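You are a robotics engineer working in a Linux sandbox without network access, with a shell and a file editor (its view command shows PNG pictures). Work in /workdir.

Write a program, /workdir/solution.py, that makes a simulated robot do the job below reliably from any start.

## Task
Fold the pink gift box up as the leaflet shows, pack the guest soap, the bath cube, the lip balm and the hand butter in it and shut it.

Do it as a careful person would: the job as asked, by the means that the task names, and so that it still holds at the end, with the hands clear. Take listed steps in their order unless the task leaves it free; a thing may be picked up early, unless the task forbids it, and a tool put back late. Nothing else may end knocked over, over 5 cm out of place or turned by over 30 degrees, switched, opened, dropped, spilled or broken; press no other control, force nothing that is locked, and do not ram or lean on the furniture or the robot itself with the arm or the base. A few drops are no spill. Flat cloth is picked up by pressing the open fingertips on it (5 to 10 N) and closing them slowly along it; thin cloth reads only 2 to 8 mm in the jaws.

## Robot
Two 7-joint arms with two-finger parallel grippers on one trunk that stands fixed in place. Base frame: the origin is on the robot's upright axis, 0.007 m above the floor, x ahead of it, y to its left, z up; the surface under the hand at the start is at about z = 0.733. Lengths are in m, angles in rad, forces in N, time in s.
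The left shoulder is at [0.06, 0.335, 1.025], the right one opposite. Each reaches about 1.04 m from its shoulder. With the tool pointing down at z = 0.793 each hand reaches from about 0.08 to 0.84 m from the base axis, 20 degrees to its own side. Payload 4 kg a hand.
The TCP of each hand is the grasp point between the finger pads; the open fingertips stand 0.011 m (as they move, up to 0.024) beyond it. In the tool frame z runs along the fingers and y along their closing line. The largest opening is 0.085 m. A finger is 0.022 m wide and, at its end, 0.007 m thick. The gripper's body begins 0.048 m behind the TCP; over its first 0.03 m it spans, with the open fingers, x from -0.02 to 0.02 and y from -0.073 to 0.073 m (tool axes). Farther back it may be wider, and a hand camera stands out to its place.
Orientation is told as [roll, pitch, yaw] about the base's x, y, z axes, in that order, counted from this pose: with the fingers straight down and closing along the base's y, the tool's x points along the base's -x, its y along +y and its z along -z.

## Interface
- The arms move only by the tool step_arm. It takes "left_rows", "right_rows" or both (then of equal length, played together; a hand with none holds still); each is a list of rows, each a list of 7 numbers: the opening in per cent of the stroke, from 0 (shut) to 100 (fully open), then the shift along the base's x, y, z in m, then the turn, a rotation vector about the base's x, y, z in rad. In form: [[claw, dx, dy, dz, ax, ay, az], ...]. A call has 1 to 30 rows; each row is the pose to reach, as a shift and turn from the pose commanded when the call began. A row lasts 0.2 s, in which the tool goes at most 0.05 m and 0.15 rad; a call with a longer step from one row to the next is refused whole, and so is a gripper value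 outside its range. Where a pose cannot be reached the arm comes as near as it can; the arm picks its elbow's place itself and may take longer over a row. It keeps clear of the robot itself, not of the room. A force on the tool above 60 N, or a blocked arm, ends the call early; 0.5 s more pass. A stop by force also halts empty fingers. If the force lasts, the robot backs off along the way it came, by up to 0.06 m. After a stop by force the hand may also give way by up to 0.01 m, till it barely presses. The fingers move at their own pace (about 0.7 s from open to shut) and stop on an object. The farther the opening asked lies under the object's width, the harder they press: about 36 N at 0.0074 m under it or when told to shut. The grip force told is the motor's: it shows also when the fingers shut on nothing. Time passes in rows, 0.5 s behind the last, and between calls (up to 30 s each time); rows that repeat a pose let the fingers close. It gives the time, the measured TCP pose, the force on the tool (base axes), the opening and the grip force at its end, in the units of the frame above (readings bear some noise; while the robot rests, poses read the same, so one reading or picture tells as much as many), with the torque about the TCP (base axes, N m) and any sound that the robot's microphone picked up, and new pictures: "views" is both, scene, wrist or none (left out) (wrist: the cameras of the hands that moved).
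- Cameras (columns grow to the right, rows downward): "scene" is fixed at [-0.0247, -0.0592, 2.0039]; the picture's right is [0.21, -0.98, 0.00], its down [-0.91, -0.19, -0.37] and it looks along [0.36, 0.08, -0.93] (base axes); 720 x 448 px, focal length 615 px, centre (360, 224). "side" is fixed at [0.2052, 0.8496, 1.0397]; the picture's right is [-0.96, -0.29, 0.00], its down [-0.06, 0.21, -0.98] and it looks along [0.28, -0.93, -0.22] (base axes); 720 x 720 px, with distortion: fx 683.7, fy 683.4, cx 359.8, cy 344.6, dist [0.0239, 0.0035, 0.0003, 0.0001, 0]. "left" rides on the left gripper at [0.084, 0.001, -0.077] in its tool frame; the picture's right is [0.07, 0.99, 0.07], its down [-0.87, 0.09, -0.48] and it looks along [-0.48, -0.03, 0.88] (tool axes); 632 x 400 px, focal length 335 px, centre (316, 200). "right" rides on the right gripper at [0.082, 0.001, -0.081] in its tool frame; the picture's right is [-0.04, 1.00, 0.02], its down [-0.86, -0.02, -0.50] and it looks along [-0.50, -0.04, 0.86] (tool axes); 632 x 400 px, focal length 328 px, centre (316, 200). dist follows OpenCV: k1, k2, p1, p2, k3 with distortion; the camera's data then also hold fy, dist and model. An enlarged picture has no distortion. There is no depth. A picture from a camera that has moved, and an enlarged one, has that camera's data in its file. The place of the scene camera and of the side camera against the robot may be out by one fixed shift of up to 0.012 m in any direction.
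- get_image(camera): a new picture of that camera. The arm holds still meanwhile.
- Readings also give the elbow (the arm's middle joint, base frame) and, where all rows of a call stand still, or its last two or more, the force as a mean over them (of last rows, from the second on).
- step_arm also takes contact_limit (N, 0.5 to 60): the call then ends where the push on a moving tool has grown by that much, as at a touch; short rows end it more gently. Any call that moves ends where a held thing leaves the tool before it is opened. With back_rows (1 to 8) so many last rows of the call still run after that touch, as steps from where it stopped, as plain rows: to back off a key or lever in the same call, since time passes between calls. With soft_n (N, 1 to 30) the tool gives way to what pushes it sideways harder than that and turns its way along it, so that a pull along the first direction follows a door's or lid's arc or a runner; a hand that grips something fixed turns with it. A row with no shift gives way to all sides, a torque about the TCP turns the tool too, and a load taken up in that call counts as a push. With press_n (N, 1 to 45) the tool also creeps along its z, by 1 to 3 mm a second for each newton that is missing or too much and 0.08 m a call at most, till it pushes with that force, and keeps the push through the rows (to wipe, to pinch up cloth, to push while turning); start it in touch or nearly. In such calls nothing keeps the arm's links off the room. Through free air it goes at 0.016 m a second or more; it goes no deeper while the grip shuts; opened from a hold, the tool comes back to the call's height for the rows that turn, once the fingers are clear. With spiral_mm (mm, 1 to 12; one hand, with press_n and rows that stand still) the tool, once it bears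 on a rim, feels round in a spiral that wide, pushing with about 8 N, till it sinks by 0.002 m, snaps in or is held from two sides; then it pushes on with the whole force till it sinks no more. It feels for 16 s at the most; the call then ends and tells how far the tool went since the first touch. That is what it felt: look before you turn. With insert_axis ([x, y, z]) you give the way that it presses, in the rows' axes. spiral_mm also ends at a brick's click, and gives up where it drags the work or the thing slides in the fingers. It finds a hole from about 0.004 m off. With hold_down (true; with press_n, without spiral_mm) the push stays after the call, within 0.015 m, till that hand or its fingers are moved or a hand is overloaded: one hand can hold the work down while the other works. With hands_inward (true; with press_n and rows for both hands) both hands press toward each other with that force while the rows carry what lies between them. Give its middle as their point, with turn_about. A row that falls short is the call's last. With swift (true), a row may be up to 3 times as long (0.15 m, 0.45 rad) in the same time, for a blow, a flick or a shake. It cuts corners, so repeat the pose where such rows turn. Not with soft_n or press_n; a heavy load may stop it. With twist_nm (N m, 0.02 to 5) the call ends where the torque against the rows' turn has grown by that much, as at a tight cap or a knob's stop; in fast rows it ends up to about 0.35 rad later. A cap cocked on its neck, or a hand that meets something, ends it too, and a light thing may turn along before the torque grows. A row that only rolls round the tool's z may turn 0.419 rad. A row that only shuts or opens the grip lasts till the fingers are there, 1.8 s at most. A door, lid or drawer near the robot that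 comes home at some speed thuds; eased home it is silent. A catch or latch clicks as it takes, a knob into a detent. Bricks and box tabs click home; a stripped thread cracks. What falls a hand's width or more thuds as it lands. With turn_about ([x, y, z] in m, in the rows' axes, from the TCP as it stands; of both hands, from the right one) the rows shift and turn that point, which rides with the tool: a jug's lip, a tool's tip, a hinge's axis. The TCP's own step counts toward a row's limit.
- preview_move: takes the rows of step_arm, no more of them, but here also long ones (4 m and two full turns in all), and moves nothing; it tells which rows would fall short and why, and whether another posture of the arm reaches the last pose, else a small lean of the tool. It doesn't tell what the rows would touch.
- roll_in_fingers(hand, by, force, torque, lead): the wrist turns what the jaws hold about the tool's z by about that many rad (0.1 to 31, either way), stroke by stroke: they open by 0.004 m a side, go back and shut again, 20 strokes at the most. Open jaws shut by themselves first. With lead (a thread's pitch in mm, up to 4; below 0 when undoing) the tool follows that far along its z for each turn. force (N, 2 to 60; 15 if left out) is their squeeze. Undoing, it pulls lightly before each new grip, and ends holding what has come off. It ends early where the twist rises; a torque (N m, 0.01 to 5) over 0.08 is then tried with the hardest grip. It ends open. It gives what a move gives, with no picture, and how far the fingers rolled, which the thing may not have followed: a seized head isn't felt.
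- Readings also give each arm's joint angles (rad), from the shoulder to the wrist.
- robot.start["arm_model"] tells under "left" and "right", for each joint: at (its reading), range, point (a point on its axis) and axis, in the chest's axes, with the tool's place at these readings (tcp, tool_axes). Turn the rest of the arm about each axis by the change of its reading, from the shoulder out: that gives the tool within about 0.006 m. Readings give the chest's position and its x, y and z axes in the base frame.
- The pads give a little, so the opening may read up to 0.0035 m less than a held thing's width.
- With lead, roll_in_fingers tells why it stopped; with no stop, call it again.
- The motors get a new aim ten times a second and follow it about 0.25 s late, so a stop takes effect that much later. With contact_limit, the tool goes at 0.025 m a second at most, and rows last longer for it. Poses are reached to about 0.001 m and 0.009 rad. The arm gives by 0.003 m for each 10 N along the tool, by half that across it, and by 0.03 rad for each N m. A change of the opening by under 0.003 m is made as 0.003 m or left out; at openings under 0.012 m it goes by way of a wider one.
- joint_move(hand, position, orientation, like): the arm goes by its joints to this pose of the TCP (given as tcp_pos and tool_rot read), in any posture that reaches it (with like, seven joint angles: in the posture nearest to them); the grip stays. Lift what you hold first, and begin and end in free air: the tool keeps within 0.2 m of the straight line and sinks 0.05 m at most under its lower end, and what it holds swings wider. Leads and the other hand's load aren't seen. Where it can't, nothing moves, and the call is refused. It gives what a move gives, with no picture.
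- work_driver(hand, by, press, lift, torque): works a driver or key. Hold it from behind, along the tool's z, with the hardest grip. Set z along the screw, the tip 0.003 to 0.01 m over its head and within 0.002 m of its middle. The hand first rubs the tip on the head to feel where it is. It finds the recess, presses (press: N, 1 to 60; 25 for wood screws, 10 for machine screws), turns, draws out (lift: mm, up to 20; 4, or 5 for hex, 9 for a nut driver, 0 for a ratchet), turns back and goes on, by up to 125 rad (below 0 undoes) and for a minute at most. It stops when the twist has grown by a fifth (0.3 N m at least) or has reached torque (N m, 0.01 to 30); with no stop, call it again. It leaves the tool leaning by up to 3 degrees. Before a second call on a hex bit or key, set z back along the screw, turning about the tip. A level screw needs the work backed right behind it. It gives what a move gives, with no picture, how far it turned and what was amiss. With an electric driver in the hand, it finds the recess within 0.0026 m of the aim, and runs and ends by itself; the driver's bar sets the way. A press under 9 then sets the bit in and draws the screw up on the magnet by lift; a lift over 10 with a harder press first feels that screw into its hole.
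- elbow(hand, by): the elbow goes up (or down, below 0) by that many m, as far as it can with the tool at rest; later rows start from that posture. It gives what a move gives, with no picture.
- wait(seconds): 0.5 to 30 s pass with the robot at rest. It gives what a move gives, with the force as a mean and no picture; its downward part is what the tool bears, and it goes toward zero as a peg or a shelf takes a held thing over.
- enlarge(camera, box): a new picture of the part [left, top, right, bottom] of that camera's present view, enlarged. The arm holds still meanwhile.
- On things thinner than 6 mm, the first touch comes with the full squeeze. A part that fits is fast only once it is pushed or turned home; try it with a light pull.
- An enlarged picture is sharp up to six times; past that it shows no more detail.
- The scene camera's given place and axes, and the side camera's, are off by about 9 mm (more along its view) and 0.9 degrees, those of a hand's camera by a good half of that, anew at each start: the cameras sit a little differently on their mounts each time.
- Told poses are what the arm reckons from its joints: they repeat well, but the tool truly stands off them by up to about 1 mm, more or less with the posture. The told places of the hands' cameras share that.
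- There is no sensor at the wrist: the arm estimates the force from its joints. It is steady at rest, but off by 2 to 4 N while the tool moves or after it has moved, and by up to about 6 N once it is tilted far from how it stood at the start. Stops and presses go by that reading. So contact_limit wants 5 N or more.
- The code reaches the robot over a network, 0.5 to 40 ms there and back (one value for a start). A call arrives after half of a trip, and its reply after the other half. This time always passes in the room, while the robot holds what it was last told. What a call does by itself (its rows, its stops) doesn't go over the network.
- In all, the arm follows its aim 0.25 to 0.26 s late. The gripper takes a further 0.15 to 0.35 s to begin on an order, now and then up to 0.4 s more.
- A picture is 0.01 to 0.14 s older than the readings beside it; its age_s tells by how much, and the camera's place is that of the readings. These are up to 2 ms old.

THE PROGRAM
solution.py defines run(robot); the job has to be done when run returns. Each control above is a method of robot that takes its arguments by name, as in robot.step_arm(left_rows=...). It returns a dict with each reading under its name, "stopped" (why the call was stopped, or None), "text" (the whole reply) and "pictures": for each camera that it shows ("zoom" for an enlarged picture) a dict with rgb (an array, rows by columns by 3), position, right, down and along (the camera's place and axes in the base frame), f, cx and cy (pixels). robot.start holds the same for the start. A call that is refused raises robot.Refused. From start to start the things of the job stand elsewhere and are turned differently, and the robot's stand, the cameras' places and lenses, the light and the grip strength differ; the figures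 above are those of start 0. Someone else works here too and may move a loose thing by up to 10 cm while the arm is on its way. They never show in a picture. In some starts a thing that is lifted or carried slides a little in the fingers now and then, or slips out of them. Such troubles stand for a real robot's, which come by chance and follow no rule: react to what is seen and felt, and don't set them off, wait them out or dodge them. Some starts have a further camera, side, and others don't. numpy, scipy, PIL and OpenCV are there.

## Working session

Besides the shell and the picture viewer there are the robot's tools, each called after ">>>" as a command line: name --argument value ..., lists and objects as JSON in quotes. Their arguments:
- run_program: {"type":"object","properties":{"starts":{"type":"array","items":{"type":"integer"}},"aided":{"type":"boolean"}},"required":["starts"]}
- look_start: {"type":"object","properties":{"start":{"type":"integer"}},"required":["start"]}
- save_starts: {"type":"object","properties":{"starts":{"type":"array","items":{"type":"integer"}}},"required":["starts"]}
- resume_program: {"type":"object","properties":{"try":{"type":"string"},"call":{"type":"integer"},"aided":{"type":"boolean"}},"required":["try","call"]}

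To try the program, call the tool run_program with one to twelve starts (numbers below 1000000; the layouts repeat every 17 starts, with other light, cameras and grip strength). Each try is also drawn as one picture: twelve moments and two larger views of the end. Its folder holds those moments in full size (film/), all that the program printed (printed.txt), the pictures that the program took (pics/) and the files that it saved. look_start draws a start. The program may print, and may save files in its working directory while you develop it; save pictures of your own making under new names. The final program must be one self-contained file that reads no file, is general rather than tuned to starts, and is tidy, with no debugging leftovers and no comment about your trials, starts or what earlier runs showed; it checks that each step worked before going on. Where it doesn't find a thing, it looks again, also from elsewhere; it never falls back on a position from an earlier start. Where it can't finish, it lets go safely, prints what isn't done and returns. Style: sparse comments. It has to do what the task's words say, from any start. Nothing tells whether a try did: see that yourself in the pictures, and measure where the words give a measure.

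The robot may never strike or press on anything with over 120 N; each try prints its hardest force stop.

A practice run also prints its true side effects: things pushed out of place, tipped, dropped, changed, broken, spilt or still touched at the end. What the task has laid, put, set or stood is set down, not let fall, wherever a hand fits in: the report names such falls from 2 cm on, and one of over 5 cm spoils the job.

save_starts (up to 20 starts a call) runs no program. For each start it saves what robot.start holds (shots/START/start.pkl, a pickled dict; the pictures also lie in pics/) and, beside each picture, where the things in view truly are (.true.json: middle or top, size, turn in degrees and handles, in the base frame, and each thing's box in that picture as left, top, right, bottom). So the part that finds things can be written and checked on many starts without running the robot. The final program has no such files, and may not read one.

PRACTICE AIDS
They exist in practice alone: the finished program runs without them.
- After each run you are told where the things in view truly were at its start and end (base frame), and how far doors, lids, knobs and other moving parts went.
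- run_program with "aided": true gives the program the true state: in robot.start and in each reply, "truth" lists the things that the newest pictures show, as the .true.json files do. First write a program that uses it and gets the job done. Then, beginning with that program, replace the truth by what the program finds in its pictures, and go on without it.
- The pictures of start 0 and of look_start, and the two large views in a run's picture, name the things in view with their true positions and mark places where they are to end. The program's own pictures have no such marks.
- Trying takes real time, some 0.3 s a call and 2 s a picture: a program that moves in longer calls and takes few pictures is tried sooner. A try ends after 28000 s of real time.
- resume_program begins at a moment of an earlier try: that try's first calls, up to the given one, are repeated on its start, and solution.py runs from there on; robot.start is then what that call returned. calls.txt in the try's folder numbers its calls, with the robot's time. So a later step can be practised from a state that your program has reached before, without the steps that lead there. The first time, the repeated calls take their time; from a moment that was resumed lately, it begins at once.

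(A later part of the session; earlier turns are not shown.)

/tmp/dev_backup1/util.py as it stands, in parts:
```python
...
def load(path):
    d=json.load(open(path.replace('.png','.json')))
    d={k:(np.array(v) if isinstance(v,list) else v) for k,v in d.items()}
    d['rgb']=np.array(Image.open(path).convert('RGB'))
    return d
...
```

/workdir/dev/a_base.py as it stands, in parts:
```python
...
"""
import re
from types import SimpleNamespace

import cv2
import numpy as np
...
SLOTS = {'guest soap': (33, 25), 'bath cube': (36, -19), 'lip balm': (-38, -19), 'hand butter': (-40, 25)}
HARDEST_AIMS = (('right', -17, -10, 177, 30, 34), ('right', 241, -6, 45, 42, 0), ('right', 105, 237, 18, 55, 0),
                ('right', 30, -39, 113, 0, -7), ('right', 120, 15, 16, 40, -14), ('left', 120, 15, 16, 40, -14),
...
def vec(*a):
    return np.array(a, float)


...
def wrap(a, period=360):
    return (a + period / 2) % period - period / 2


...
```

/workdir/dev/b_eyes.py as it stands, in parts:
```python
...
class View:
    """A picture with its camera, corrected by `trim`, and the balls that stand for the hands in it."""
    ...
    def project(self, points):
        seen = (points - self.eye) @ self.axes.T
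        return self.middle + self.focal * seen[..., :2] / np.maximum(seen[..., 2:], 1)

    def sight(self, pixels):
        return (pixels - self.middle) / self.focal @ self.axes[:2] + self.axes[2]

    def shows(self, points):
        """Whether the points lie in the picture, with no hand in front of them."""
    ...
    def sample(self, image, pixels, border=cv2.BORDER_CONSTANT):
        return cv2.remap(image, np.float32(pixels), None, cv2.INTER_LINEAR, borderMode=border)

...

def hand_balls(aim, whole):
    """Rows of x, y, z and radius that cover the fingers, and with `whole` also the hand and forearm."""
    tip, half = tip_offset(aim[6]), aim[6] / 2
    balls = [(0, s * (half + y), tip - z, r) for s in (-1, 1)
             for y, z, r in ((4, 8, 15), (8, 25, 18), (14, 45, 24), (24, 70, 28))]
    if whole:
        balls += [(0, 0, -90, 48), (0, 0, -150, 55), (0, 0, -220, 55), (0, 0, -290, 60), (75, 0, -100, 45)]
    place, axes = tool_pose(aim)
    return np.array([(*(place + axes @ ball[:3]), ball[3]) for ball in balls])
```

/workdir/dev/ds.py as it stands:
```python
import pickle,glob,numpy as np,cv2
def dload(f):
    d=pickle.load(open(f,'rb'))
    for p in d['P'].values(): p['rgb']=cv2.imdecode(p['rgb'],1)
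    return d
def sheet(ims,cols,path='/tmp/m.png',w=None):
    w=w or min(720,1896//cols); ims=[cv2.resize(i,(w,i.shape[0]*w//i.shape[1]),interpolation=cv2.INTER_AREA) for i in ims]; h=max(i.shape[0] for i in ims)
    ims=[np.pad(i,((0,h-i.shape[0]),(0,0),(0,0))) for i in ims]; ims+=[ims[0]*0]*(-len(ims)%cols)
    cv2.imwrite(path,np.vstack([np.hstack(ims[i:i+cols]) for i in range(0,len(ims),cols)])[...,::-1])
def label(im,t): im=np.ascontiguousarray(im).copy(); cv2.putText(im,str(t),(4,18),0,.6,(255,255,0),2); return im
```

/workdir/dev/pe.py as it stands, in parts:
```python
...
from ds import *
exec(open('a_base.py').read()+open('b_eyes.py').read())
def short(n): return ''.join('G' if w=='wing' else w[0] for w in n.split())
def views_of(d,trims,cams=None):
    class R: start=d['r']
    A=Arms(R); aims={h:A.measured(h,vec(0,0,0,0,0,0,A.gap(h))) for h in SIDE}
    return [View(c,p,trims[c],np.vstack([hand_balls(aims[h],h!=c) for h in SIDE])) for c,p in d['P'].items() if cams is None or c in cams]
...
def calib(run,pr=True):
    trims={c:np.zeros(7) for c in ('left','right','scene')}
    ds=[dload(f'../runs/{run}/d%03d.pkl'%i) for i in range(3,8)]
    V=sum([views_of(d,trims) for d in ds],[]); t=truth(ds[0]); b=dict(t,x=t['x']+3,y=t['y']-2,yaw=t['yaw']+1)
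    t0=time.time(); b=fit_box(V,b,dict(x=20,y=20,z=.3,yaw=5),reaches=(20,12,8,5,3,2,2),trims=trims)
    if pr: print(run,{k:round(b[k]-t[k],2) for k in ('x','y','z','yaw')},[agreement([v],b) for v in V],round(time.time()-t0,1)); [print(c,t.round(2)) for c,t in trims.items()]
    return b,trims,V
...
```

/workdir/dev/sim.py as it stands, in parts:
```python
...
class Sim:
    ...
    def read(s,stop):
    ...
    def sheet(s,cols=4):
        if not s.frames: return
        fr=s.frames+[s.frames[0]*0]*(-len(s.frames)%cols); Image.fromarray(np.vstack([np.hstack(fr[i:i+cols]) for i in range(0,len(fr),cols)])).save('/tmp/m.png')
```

View /tmp/m.png

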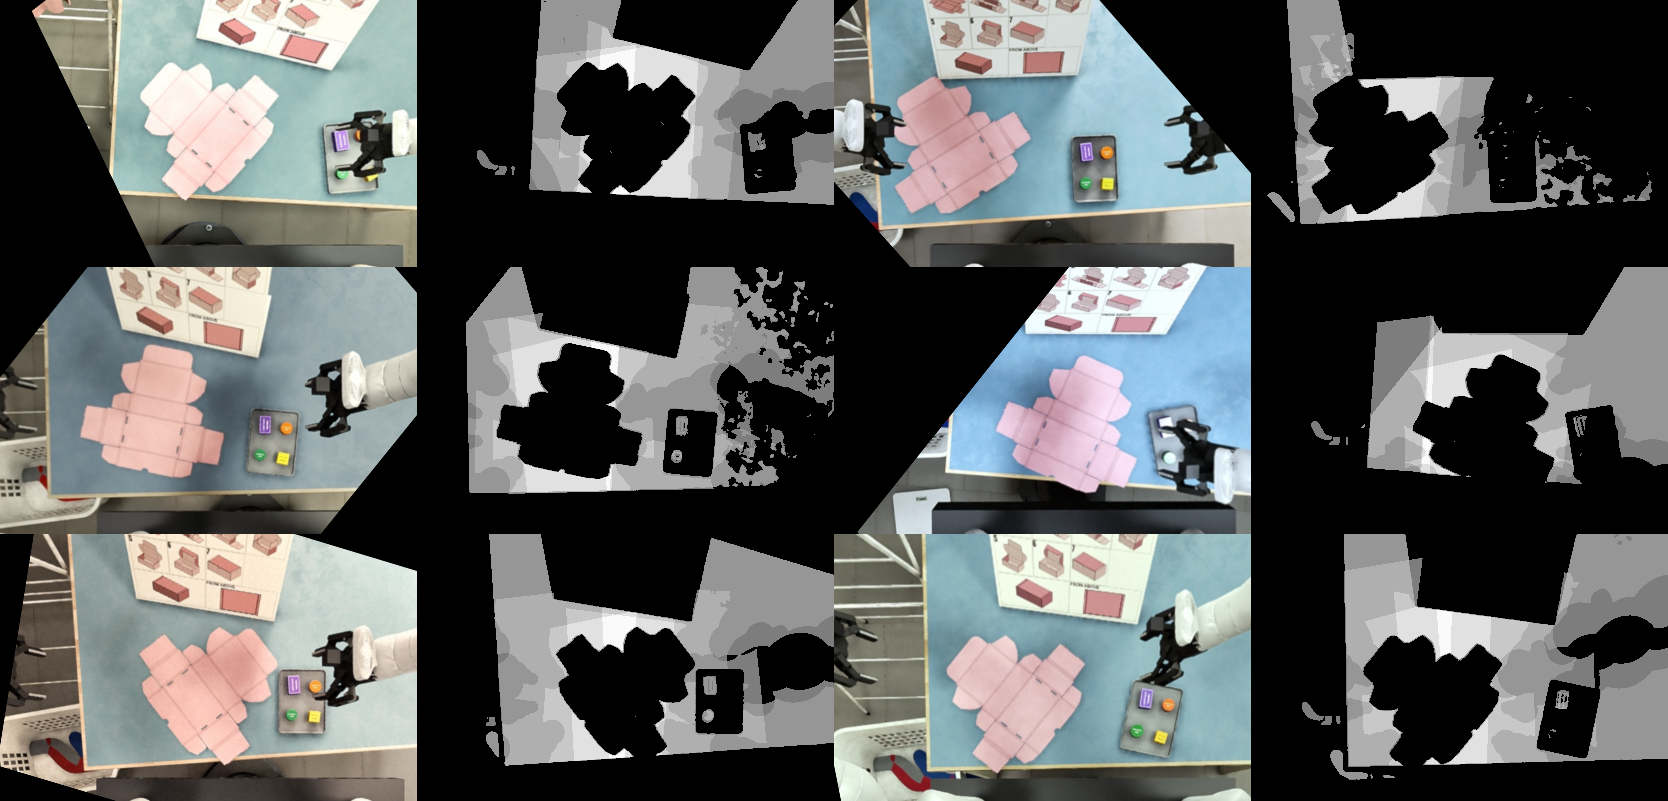

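```bash
cd /workdir/dev; cat > /tmp/t5.py <<'E'
import sys; sys.path.insert(0,'.')
from pe import *
import json
tiles={n:[] for n in SLOTS}; S={n:[] for n in SLOTS}
def add(p,c,T):
    v=View(c,p,np.zeros(7),np.zeros((0,4)))
    for n in SLOTS:
        if n not in T: continue
        P=vec(*T[n]['centre'])*1000+(0,0,8)
        if not v.shows(P[None])[0]: continue
        u=v.project(P); s=v.focal/((P-v.eye)@v.axes[2]); g=np.stack(np.meshgrid(*[np.linspace(-40,40,60)]*2),-1)
        t=np.uint8(v.sample(v.rgb,u+g*s)); h=cv2.cvtColor(np.float32(t[15:45,15:45])/255,cv2.COLOR_RGB2HSV).reshape(-1,3)
        k=h[:,1]*h[:,2]; m=np.median(h[k>np.percentile(k,60)],0); tiles[n].append(t)
        if m[1]*m[2]>.1: S[n].append(m)
for s in range(20):
    d=pickle.load(open(f'../shots/{s}/start.pkl','rb')); T={}
    for f in glob.glob(f'../shots/{s}/pics/*.true.json'):
        j=json.load(open(f)); j=j if isinstance(j,list) else j.get('things',j)
        for t in j: T[t['name']]=t
    for c in ('scene','right','left'): add(d['pictures'][c],c,T)
for r in (5,11,17):
    for i in (26,27,31,32,36,37,41,42,44,47):
        d=dload(f'../runs/039_start{r}/d0{i}.pkl')
        for c in d['P']: add(d['P'][c],c,d['T'])
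for n in S: print(n,len(S[n]),np.percentile(S[n],(0,5,50,95,100),axis=0).T.round(2).tolist())
sheet(sum([(t+[t[0]*0]*90)[:90] for t in tiles.values()],[]),30,w=60)
E
python3 /tmp/t5.py 2>&1 | grep -v -i warn
```

```text
guest soap 67 [[253.64, 259.44, 268.0, 278.64, 286.36], [0.21, 0.35, 0.48, 0.67, 0.73], [0.27, 0.34, 0.77, 0.93, 0.99]]
bath cube 51 [[35.14, 41.62, 52.9, 60.0, 63.71], [0.22, 0.6, 0.71, 0.92, 0.98], [0.55, 0.66, 0.94, 1.0, 1.0]]
lip balm 56 [[3.95, 10.64, 130.87, 138.44, 180.0], [0.16, 0.4, 0.57, 0.68, 0.82], [0.17, 0.39, 0.62, 0.78, 0.89]]
hand butter 77 [[10.81, 14.67, 28.18, 40.24, 42.5], [0.26, 0.69, 0.83, 0.99, 1.0], [0.33, 0.56, 0.91, 0.99, 1.0]]
```

View /tmp/m.png

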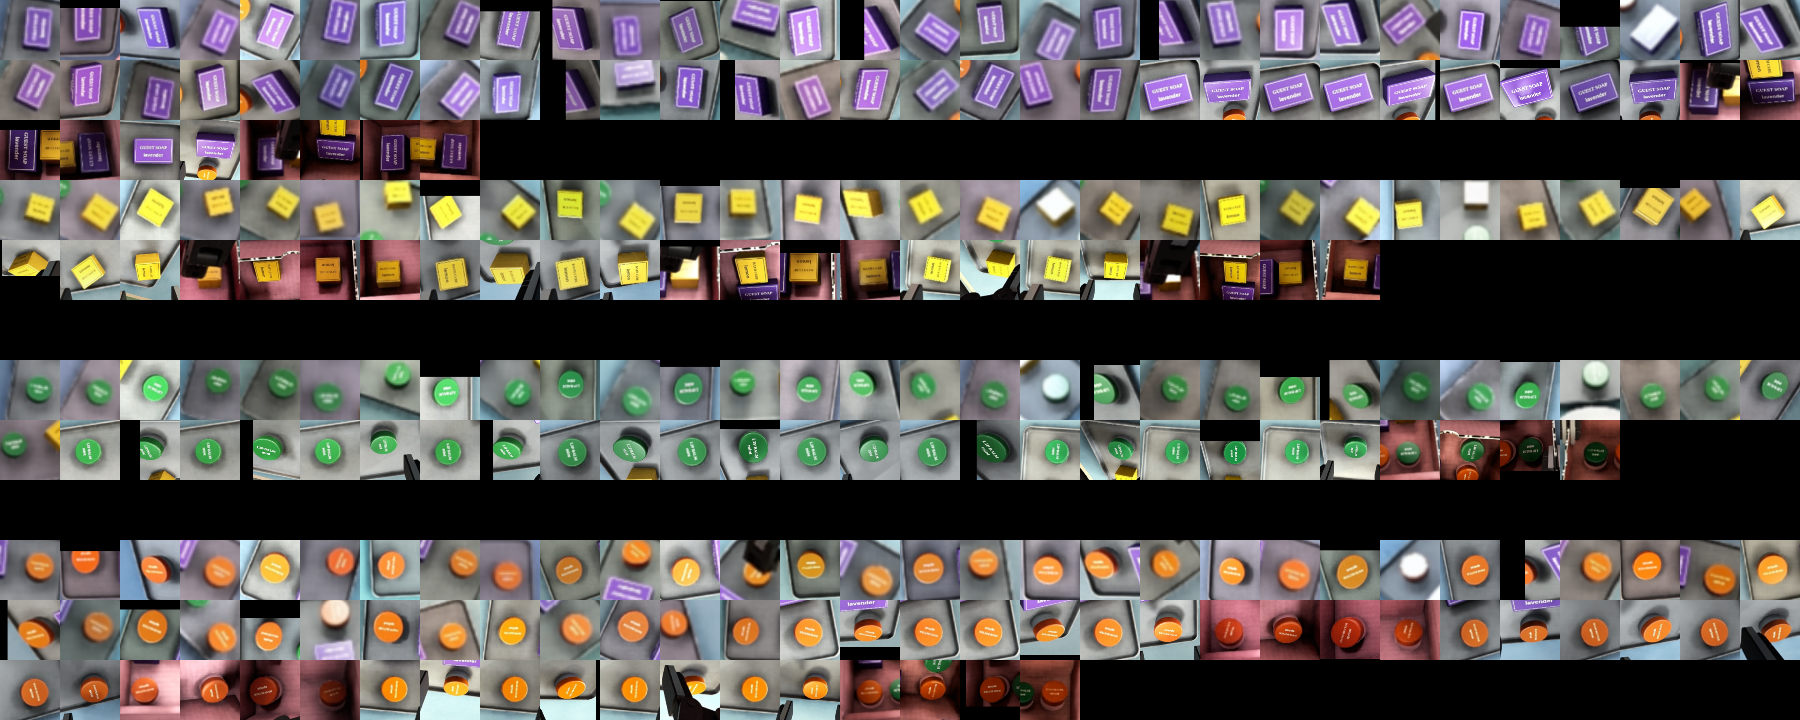

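```bash
cd /workdir/dev; python3 - <<'E'
import json,collections
for s in (5,11,17):
    D=collections.OrderedDict()
    for l in open(f'../runs/039_start{s}/states.txt'):
        j=json.loads(l); e=D.setdefault(j['fn'],[9,9])
        for i,h in enumerate(('left','right')): e[i]=min(e[i],j['el'][h][2])
    print(s,*['%s %.2f %.2f;'%(k,*v) for k,v in D.items() if min(v)<1.2])
import pickle
for s in (5,11,17):
    print([[pickle.load(open(f'../runs/039_start{s}/d0{i}.pkl','rb'))['r'][h+'_finger_gap'] for h in ('left','right')] for i in (10,12,15,21,47)])
E
grep -v "^[0-9.]* pack" ../runs/039_start5/log.txt | cut -c1-130 | awk 'NR%1==0' | head -150 | tail -135 | grep -v "_wall R\?e\[.*F\[[^]]*\]$" | head -120
```

```text
5 break_back_crease 1.20 1.34; raise_front_wall 1.16 1.29; overfold_wall 1.16 1.19; raise_back_wall 1.16 1.02; fold_back_ear 1.03 1.01; lift_side 1.08 1.06; crease_side 1.12 1.30; roll_side 1.17 1.15; fold_tuck_flap 1.32 0.94; fold_wing 1.12 1.06; hold_box 0.94 1.25; lower_lid 0.94 1.22; tuck_lid_in 0.94 1.17;
11 raise_front_wall 1.13 1.33; overfold_wall 1.13 1.24; raise_back_wall 1.13 1.06; pinch_front_wall 1.30 1.07; fold_back_ear 1.01 1.03; lift_side 1.06 1.16; crease_side 1.10 1.35; roll_side 1.15 1.24; pack 1.30 1.07; fold_tuck_flap 1.34 0.86; fold_wing 1.12 1.15; hold_box 0.96 1.39; lower_lid 0.96 1.35; tuck_lid_in 0.96 1.30;
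17 touch 1.17 1.28; break_back_crease 1.13 1.28; feel_table 1.17 1.29; raise_front_wall 1.03 1.27; overfold_wall 1.03 1.22; raise_back_wall 1.03 1.05; fold_sides 1.19 1.35; pinch_front_wall 1.25 1.08; fold_front_ear 1.24 1.13; fold_back_ear 0.94 1.04; let_front_wall_go 1.21 1.13; right_back_wall 1.16 1.13; lift_side 0.97 1.07; crease_side 0.99 1.13; roll_side 1.02 1.16; seat_tabs 1.16 1.17; pack 1.19 1.05; fold_tuck_flap 1.25 0.80;
[[0.0, 0.0604], [0.0026, 0.0601], [0.0601, 0.0026], [0.0026, 0.0601], [0.0026, 0.0601]]
[[0.0, 0.0605], [0.0027, 0.06], [0.06, 0.0027], [0.0027, 0.06], [0.0027, 0.06]]
[[0.0, 0.0601], [0.0027, 0.0605], [0.0601, 0.0027], [0.0027, 0.0601], [0.0027, 0.0596]]
15.2 park box[-91 489 740 48 0]
17.7 all box[0 0 1 48 0]
target [464.    50.75] -93 88.17123449854921
21.0 _blank box[-42 23 1 51 0]
21.9 _blank box[-42 23 1 51 0]
24.5 touch box[-43 23 1 51 0] stopped in row 10 (left hand): the force on the tool changed by as much as was asked; the commanded 
27.3 touch box[-43 23 1 51 0] stopped in row 11 (right hand): the force on the tool changed by as much as was asked; the commanded
31.1 _blank Le[0 -1 8]F[-3 -7 17] Re[-1 7 9]F[2 5 14] box[-1 10 2 7 0]
33.1 _blank box[-1 9 2 6 0]
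felt -0.5298448125545292
60.1 touch stopped in row 6 (right hand): the force on the tool changed by as much as was asked; the commanded pose now lies on th
62.1 crease Le[1 1 9]F[-4 -6 18]
63.6 crease Re[0 -5 1]F[-1 -8 3] box[1 3 1 0 0]
66.3 crease Re[1 -6 2]F[3 -10 6] box[1 17 36 0 40] fw=8 bw=39
69.3 crease box[1 17 36 0 40]
71.4 crease box[1 7 16 0 16] fw=1 bw=16
74.1 crease box[1 7 16 0 16]
76.1 t_wall box[1 7 16 0 16]
77.8 t_wall box[0 3 16 0 16]
79.9 t_wall Le[2 3 11]F[-2 -3 23] box[1 6 1 2 0] fw=21
81.6 t_wall Re[1 -3 -0]F[1 -8 -1] box[1 7 1 2 0] fw=50
83.9 t_wall box[1 2 1 1 0] fw=124
84.8 d_wall box[1 2 1 1 0] fw=135 lfe=-2 rfe=-2
85.7 d_wall Re[-1 -3 4]F[-1 -8 6] box[1 4 1 2 0] fw=142 lfe=-14 rfe=-14
86.4 d_wall Re[-1 -3 4]F[-1 -8 6] box[1 4 1 2 0] fw=143 lfe=-18 rfe=-18
87.1 d_wall Re[-1 -2 4]F[-1 -7 6] box[1 4 1 2 0] lfe=-21 rfe=-21
94.6 d_wall box[1 5 1 2 0] fw=145 lfe=-24 rfe=-24
97.1 t_wall box[1 5 1 2 0] fw=86 lfe=-10 rfe=-10
101.4 t_wall box[1 5 1 2 0]
102.7 t_wall box[-1 3 13 2 13]
103.8 t_wall Le[0 1 14]F[-5 -7 33] box[0 1 1 2 0]
111.5 k_wall box[-1 0 14 0 7] low=6 lwt=2 lbe=-8 l=7
114.6 k_wall low=-0 bw=128 lbe=-0 l=1
115.5 d_wall Re[1 4 2]F[-0 5 6] bw=137 lbe=-3 rbe=-2
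116.4 d_wall Re[1 8 8]F[1 8 13] box[1 -3 1 -1 0] bw=140 lbe=-6 rbe=-6
117.3 d_wall Re[1 9 13]F[3 7 21] box[0 -7 1 -3 0] bw=143 lbe=-10 rbe=-10
118.0 d_wall Re[1 11 16]F[3 8 25] box[0 -7 1 -3 0] bw=145 lbe=-14 rbe=-14
118.7 d_wall Re[1 11 16]F[4 9 25] box[0 -7 1 -3 0] bw=146 lbe=-18 rbe=-18
119.4 d_wall Re[2 12 17]F[5 9 27] box[0 -7 1 -3 0] bw=147 lbe=-22 rbe=-22
120.1 d_wall Re[1 12 17]F[3 9 27] box[0 -7 1 -3 0] lbe=-25 rbe=-25
120.8 d_wall Re[1 12 17]F[3 9 27] box[0 -7 1 -3 0] bw=150 lbe=-28 rbe=-28
121.5 d_wall Re[1 3 5]F[2 3 12] box[0 -7 1 -3 0]
129.0 d_wall box[0 -7 1 -3 0] lbe=-30 rbe=-30
131.9 k_wall box[0 -7 1 -3 0] lbe=-14 l=3
135.4 k_wall box[0 -7 1 -3 0] bw=88 l=2
138.0 k_wall box[0 -7 1 -3 0] rbe=-14
145.5 t_wall fw=90
146.2 t_wall bw=86
150.1 nt_ear bw=83
154.2 nt_ear rfe=158
160.7 nt_ear bw=82
162.6 nt_ear rfe=94
168.6 ck_ear rbe=68
171.1 ck_ear rbe=155
177.6 ck_ear bw=77 rbe=154
179.9 ck_ear rbe=90
185.2 all_go fw=86
191.8 t_wall fw=90
199.7 nt_ear lfe=160
208.1 nt_ear lfe=94
214.0 ck_ear lbe=68
216.6 ck_ear bw=78 lbe=155
223.1 ck_ear bw=77
225.4 ck_ear lbe=90
233.1 k_wall box[-0 -1 3 0 2] fw=92 bw=92 l=6
236.6 k_wall box[-0 -1 3 0 3]
237.9 k_wall fw=90 bw=88 l=2
244.4 t_side box[-1 -1 13 0 6] fw=87 bw=87 row=4
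245.5 t_side box[-1 0 13 0 6] low=2
246.2 t_side Re[-0 0 3]F[-1 -2 7] fw=90 low=10 row=1 lwt=5 liw=5
247.9 t_side low=41 lwt=8 liw=7
251.4 e_side low=38 lwt=1 liw=1
256.3 all_go fw=86
263.0 t_wall fw=90 bw=85
263.8 t_wall Le[1 1 2]F[-3 -2 7]
266.8 t_side box[1 -0 12 0 6] fw=86
267.9 t_side box[1 -0 12 0 6] row=2
268.7 t_side box[-2 1 1 0 0] fw=90 row=9 rwt=5 riw=5
270.4 t_side row=40 rwt=8 riw=8
272.6 l_side row=82 rwt=6 riw=6
274.7 l_side row=88 rwt=90 riw=11
281.2 l_side row=87 rwt=94 riw=8
283.3 l_side rfe=90 row=89 rwt=98 riw=58
284.9 l_side riw=63
286.0 l_side rwt=88 riw=77
287.1 l_side rwt=72 riw=100
288.2 l_side rwt=70 riw=106
289.9 t_tabs riw=110
291.0 t_tabs Re[-0 0 6]F[-3 -1 10] rwt=80 riw=101
292.7 t_tabs box[2 -1 2 -1 0] heard: click, click clicks=2
293.8 t_tabs Re[-3 0 6]F[-4 -2 9] box[2 -1 1 0 0] row=90
295.1 t_tabs riw=99
298.8 t_tabs low=36
300.3 t_tabs Re[-1 0 8]F[2 -3 16] rwt=88 riw=92
303.8 all_go bw=88 rwt=90 riw=90
309.2 t_side low=47
311.4 l_side low=85 lwt=4 liw=4
313.5 l_side low=88 lwt=92 liw=10
322.6 l_side lfe=90 low=90 lwt=98 liw=58
323.7 l_side lwt=88 liw=74 clicks=0
326.4 l_side lwt=82 liw=84
327.5 l_side lwt=74 liw=98
328.6 l_side lwt=70 liw=106
331.0 t_tabs lwt=80 liw=100
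332.1 t_tabs heard: click, click clicks=2
333.4 t_tabs liw=98
337.3 t_tabs Le[1 0 8]F[-3 -4 21] box[2 1 1 0 0] lwt=89 liw=91
340.6 _sides Re[-2 1 8]F[-0 0 -1]
443.7 k_flap l=4 tf=23
445.4 k_flap tf=82
446.9 k_flap Re[0 -1 3]F[-2 -3 8] rlG=-13 tf=122
455.8 k_flap box[-1 -1 2 0 1] l=2 rlG=-1 tf=66
467.0 d_wing rlG=137
468.3 d_wing l=-0 rlG=161
476.4 d_wing rlG=133
478.7 d_wing rlG=95
485.6 t_wall box[-1 2 1 1 0]
493.4 d_wing llG=133
494.7 d_wing llG=160
502.9 d_wing llG=132
```

```bash
cd /workdir/dev; python3 - <<'E'
s=open('a_base.py').read()
s=s.replace("import re\n","import re\nfrom collections import namedtuple\nfrom itertools import product\n")
a=s.index("SLOTS ="); b=s.index("HARDEST_AIMS")
s=s[:a]+'''Gift = namedtuple('Gift', 'hue hue_range saturation colour_heights area is_round place')
GIFTS = {
    'guest soap': Gift(270, 32, .27, (7, 24), 2000, False, (33, 22)),
    'bath cube': Gift(52, 24, .45, (7, 27), 1200, False, (36, -21)),
    'lip balm': Gift(128, 32, .3, (16, 22), 1000, True, (-37, -20)),
    'hand butter': Gift(26, 20, .5, (18, 26), 1150, True, (-37, 23)),
}
'''+s[b:]
open('a_base.py','w').write(s)
s=open('b_eyes.py').read()
s=s.replace('''def hand_balls(''','''def spot_gifts(view, name, table):
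    """The footprints of whatever has this gift's colour and about its size, the nearest in hue first."""
    gift = GIFTS[name]
    hue, saturation, value = cv2.split(cv2.cvtColor(view.rgb / 255, cv2.COLOR_RGB2HSV))
    least = np.interp(hue, (10, 22), (.8, gift.saturation))
    mask = np.uint8((abs(hue - gift.hue) < gift.hue_range) & (saturation > least) & (saturation * value > .04))
    mask = cv2.morphologyEx(cv2.medianBlur(mask, 3), cv2.MORPH_CLOSE, np.ones((5, 5), np.uint8))
    found = []
    for contour in cv2.findContours(mask, cv2.RETR_EXTERNAL, cv2.CHAIN_APPROX_NONE)[0]:
        hull = cv2.convexHull(contour)[:, 0]
        rays = view.sight(hull)
        if cv2.contourArea(hull) < 30 or rays[:, 2].max() > -.2:
            continue
        layers = [np.float32(view.eye[:2] + rays[:, :2] * (table + z - view.eye[2]) / rays[:, 2:])
                  for z in gift.colour_heights]
        area, outline = cv2.intersectConvexConvex(*layers)
        if .3 < area / gift.area < 1.8:
            place, (a, b), angle = cv2.minAreaRect(outline)
            own = cv2.fillConvexPoly(np.zeros_like(mask), hull, 1) & mask
            found.append(SimpleNamespace(place=vec(*place), length=max(a, b), width=min(a, b), yaw=angle + 90 * (a > b),
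                                         is_round=area < .87 * a * b, part=area / gift.area,
                                         off_hue=abs(np.median(hue[own > 0]) - gift.hue)))
    return sorted(found, key=lambda spot: spot.off_hue)


def hand_balls(''')
open('b_eyes.py','w').write(s)
E
cat > /tmp/t5.py <<'E'
import sys; sys.path.insert(0,'.')
from pe import *
import json
def test(v,T,z,fine):
    o=[]
    for n in GIFTS:
        if n not in T: continue
        P=vec(*T[n]['centre'])*1000; S=[s for s in spot_gifts(v,n,z) if 180<s.place[0]<750 and -600<s.place[1]<600]
        if not v.shows(P[None])[0] and not S: continue
        q=[]
        for s in S:
            e=s.place-P[:2]
            if np.linalg.norm(e)>35: q.append('X')
            elif fine: sz=vec(*T[n]['size'][:2])*1000; q.append('%.0f,%.0f L%+.0f W%+.0f %s'%(*e,s.length-sz.max(),s.width-sz.min(),'o' if s.is_round else '%+.0fd'%wrap(s.yaw-T[n]['yaw'],90)))
            else: q.append('%.0f'%np.linalg.norm(e))
        o.append(n.split()[1][:4]+':'+'/'.join(q))
    return '  '.join(o)
for s in range(20):
    d=pickle.load(open(f'../shots/{s}/start.pkl','rb')); T={}
    for f in glob.glob(f'../shots/{s}/pics/*.true.json'):
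        j=json.load(open(f)); j=j if isinstance(j,list) else j.get('things',j)
        for t in j: T[t['name']]=t
    print(s,test(View('scene',d['pictures']['scene'],np.zeros(7),np.zeros((0,4))),T,T['pink gift box']['foot_top_z'][0]*1000,0),end=' | ' if s%2==0 else '\n')
for r in (5,11,17):
    b,trims,V=calib(f'039_start{r}',False)
    for i in (26,27,32,44,45):
        d=dload(f'../runs/039_start{r}/d0{i}.pkl')
        for v in views_of(d,trims): print(r,i,v.camera,test(v,d['T'],b['z'],1))
E
python3 /tmp/t5.py
```

```text
0 soap:11  cube:14/X/X  balm:13  butt:14/X | 1 soap:13  cube:14  balm:13  butt:14
2 soap:19  cube:16  balm:16  butt:18 | 3 soap:22  cube:21  balm:20  butt:21
4 soap:9  cube:11  balm:11  butt:10/X | 5 soap:25  cube:31  balm:27  butt:29
6 soap:13  cube:14/X  balm:12  butt:12 | 7 soap:18  cube:18/X  balm:16  butt:17
8 soap:13  cube:14  balm:15  butt:13 | 9 soap:11  cube:8/X  balm:10  butt:10
10 soap:9  cube:8  balm:9  butt:10/X | 11 soap:  cube:  balm:  butt:
12 soap:7  cube:8/X  balm:7  butt:10/X | 13 soap:16  cube:17/X  balm:15  butt:X/19/X
14 soap:12  cube:10  balm:10  butt:11 | 15 soap:17  cube:19  balm:16  butt:17
16 soap:  cube:  balm:  butt: | 17 soap:10  cube:10/X  balm:10  butt:10/X
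18 soap:8  cube:9  balm:9  butt:9 | 19 soap:X/23  cube:22  balm:23  butt:21/X
5 26 right soap:-1,-1 L-3 W+0 +1d  cube:2,1 L-1 W-2 o/X  balm:2,-1 L-1 W-1 o  butt:1,-1 L-2 W-3 o
5 27 right soap:1,1 L-2 W-0 +0d  cube:3,4 L-1 W-5 o  balm:7,-1 L+3 W-9 o  butt:2,0 L-1 W-2 o/X
5 32 right cube:3,-1 L-0 W-1 +1d  balm:1,-2 L+2 W-0 o
5 44 left butt:X/1,1 L-4 W-7 o
5 44 right cube:3,1 L-2 W-9 +1d  butt:-0,1 L-1 W-2 o/X
5 45 left cube:3,-2 L-4 W-14 -2d  butt:X/1,-1 L-6 W-8 o
5 45 right cube:3,1 L-5 W-8 o  butt:X/0,-2 L-3 W-3 o
11 26 right soap:-1,-2 L-1 W+0 -1d  cube:-1,-1 L+1 W+1 -0d  balm:0,-2 L-1 W-1 o  butt:-1,-1 L-3 W-3 o
11 27 right soap:-0,1 L-2 W-0 -1d  cube:0,2 L+1 W+1 -1d  balm:1,2 L+0 W-2 o  butt:-1,4 L-3 W-5 o/X
11 32 right cube:-2,-0 L+2 W+1 +1d  balm:-1,-1 L-1 W-1 o  butt:-3,1 L-2 W-3 o
11 44 left soap:-0,2 L-4 W-1 o  butt:X/0,1 L-4 W-6 o
11 44 right soap:-1,0 L-1 W-2 +1d  cube:0,-0 L+0 W-0 -1d  butt:-1,-1 L-3 W-4 o/X
11 45 left soap:-0,2 L-4 W+0 +1d  cube:2,0 L-0 W-1 o  butt:X/1,1 L-5 W-5 o
11 45 right soap:-1,-0 L-7 W+0 +1d  cube:0,2 L+1 W-10 -1d  butt:X/-1,-3 L-5 W-7 o
17 26 right soap:-1,-1 L-2 W-0 -1d  cube:2,-1 L+1 W+1 -1d/X  balm:1,-2 L-0 W-1 o  butt:-0,-1 L-0 W-2 o
17 27 right soap:-0,0 L-2 W-0 +0d  cube:2,-0 L+3 W+1 -1d  balm:2,-2 L+2 W-1 o  butt:1,1 L-1 W-2 o/X
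17 32 right cube:1,-1 L+3 W+1 -0d  balm:0,-3 L-0 W-3 o  butt:-1,-1 L+0 W-2 o
17 44 left soap:0,-0 L-3 W-1 o  balm:1,0 L-3 W-8 o  butt:-0,-1 L-2 W-2 o/X
17 44 right soap:1,0 L-2 W-3 +3d  cube:3,-1 L-1 W-3 +0d  balm:2,-1 L-3 W-4 o  butt:X/X
17 45 left soap:-1,1 L-4 W+0 +0d  cube:0,-1 L+2 W-2 -0d  balm:1,-1 L-3 W-6 o  butt:-1,-0 L-2 W-3 o/X
17 45 right soap:-0,1 L-9 W-1 -0d  cube:1,3 L+0 W-9 +0d  balm:1,-1 L-5 W-6 o  butt:-0,-2 L-1 W-2 o
```

```bash
cd /workdir/dev; python3 - <<'E'
import pickle
for s in (5,11,17):
    for i,n in zip((28,33,38,43),('guest soap','bath cube','lip balm','hand butter')):
        d=pickle.load(open(f'../runs/039_start{s}/d0{i}.pkl','rb')); print(s,n,d['T'][n]['size'],round(d['aim']['right'][6]),d['r']['right_finger_gap'],d['r']['right_gripper_force'])
d=pickle.load(open(f'../runs/039_start11/d005.pkl','rb')); print(d['r']['text'],d['aim']['left'])
E
head -16 ../runs/039_start11/log.txt | cut -c1-200; grep -h -i "side effects\|pushed\|spoil\|crush" ../runs/039_start11/printed.txt | cut -c1-300; sed -n 28,44p sim.py | cut -c1-200
```

```text
5 guest soap [0.061, 0.039, 0.019] 57 0.0578 0.1
5 bath cube [0.032, 0.032, 0.021] 28 0.0317 16.5
5 lip balm [0.034, 0.034, 0.019] 30 0.0297 0.0
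5 hand butter [0.038, 0.038, 0.023] 34 0.0376 20.8
11 guest soap [0.059, 0.038, 0.019] 55 0.0587 17.3
11 bath cube [0.037, 0.037, 0.024] 33 0.0367 17.7
11 lip balm [0.038, 0.038, 0.017] 34 0.034 0.0
11 hand butter [0.037, 0.037, 0.02] 33 0.034 2.1
17 guest soap [0.054, 0.035, 0.019] 50 0.054 19.1
17 bath cube [0.032, 0.032, 0.024] 28 0.0319 18.9
17 lip balm [0.034, 0.034, 0.019] 30 0.0336 18.8
17 hand butter [0.036, 0.036, 0.022] 32 0.0359 17.6
t: 40.1
left_tcp_pos: [0.492, 0.1334, 0.9027]
left_tool_rot: [0.176, 0.0, 3.017]
left_wrist_force: [-1.0, 0.7, 1.2]
left_moment: [-0.19, -0.06, -0.16]
left_finger_gap: 0.0607
left_gripper_force: 0.1
left_joint angles: [0.607, 0.534, 0.442, 1.695, -0.476, 0.993, 0.173]
left_elbow: [0.2409, 0.2109, 1.386]
right_tcp_pos: [0.3624, -0.1069, 0.9332]
right_tool_rot: [0.002, 0.733, -1.569]
right_wrist_force: [-1.0, -0.2, -0.9]
right_moment: [-0.03, -0.16, -0.18]
right_finger_gap: 0.06
right_gripper_force: 0.1
right_joint angles: [-0.773, 0.607, -1.155, 2.22, -0.353, 0.469, 1.628]
right_elbow: [0.222, -0.5011, 1.3741]
left joints allow a turn about the tool's z of: [4.189, -3.665]
chest position: [-0.0001, -0.0002, 1.0248]
chest axes: [[1.0, 0.0, 0.0], [0.0, 1.0, 0.0], [0.0, 0.0, 1.0]] [491.71093072 130.07260284 884.5          1.21869343   9.92546152
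 173.          60.        ]
15.3 park box[-53 363 744 -24 0]
17.8 all box[0 0 0 -24 0]
target [372.   75.5] -90 18.5863201149578
20.7 _blank box[23 -9 0 -24 0]
22.4 _blank box[23 -9 0 -24 0]
25.1 touch box[23 -9 0 -24 0] stopped in row 11 (left hand): the force on the tool changed by as much as was asked; the commanded pose now lies on the row's line, as far along as the tool go
27.7 touch box[23 -9 0 -24 0] stopped in row 11 (right hand): the force on the tool changed by as much as was asked; the commanded pose now lies on the row's line, as far along as the tool g
30.1 _blank Le[-1 10 8]F[0 12 18] Re[-1 -5 8]F[-0 -12 20] box[2 2 1 -8 0]
32.0 _blank box[2 2 1 -7 0]
felt -0.5952874109191271
59.5 touch stopped in row 6 (right hand): the force on the tool changed by as much as was asked; the commanded pose now lies on the row's line, as far along as the tool go
61.3 crease Le[-1 -0 9]F[-5 -7 22]
62.8 crease Re[0 -6 1]F[1 -9 5] box[1 2 -0 0 0]
65.5 crease Re[0 -7 2]F[2 -11 6] box[1 16 35 1 40] bw=39 fw=9
68.5 crease box[1 17 35 1 40]
70.6 crease box[1 6 15 1 16] bw=16 fw=1
ITEMS={'guest soap':('box',(.0305,.0195,.011),(-.035,.045)),'bath cube':('box',(.0185,.0185,.012),(.035,-.045)),'lip balm':('cylinder',(.0195,.0095),(-.035,-.045)),'hand butter':('cylinder',(.0205,.01
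class Sim:
    class Refused(Exception): pass
    def __init__(s,keep=.565,mu=.9,muc=.5,mut=.5,stiff=1.,edge=-.15,tuck_latch=False):
        s.keep=keep; s.stiff=stiff; s.tuck_latch=tuck_latch
        meshes=[]; s.L={}
        def body(n,pp):
            par,p,ax,out=PANELS[n]; p=vec(*p,0)/1000; out=np.array(out,float)
            if 'ear' in n: out[abs(out[:,1])>100,1]*=1.013
            out=out/1000-p[:2]
            meshes.append(f'<mesh name="{n}" vertex="{S(np.ravel([[x,y,z] for x,y in out for z in (-.0015,.0015)]))}"/>')
            if par: on=out[np.abs(out@vec(ax[1],ax[0]))<1e-5]; s.L[n]=np.linalg.norm(on[0]-on[1])
            j=f'<joint name="{n}" axis="{S(ax,0)}" damping=".002" armature="2e-5" frictionloss="{.075*s.L[n]}" solreffriction=".003 1" solimpfriction=".999 .9999 .001"/>' if par else '<freejoint name=
            return f'<body name="{n}" pos="{S(p-pp)}" {"" if par else "euler=%s0 0 -90%s"%(chr(34),chr(34))}>{j}<geom name="{short(n)}" type="mesh" mesh="{n}" density="170" friction="{muc}" contype="1
        bx=body('floor',-vec(.4,.15,.7415)); H=[hand(h,mu) for h in 'LR']
        it=''.join(f'<body name="{n}" pos="{S(.46+p[1],-.2-p[0],.74+z[-1])}"><freejoint/><geom name="{n.split()[1]}" type="{t}" size="{S(z)}" density="900" friction=".5" conaffinity="7"/></body>' for 
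        xml=f'''<mujoco><option timestep=".001" integrator="implicitfast" cone="elliptic" impratio="10"><flag multiccd="enable"/></option>
```

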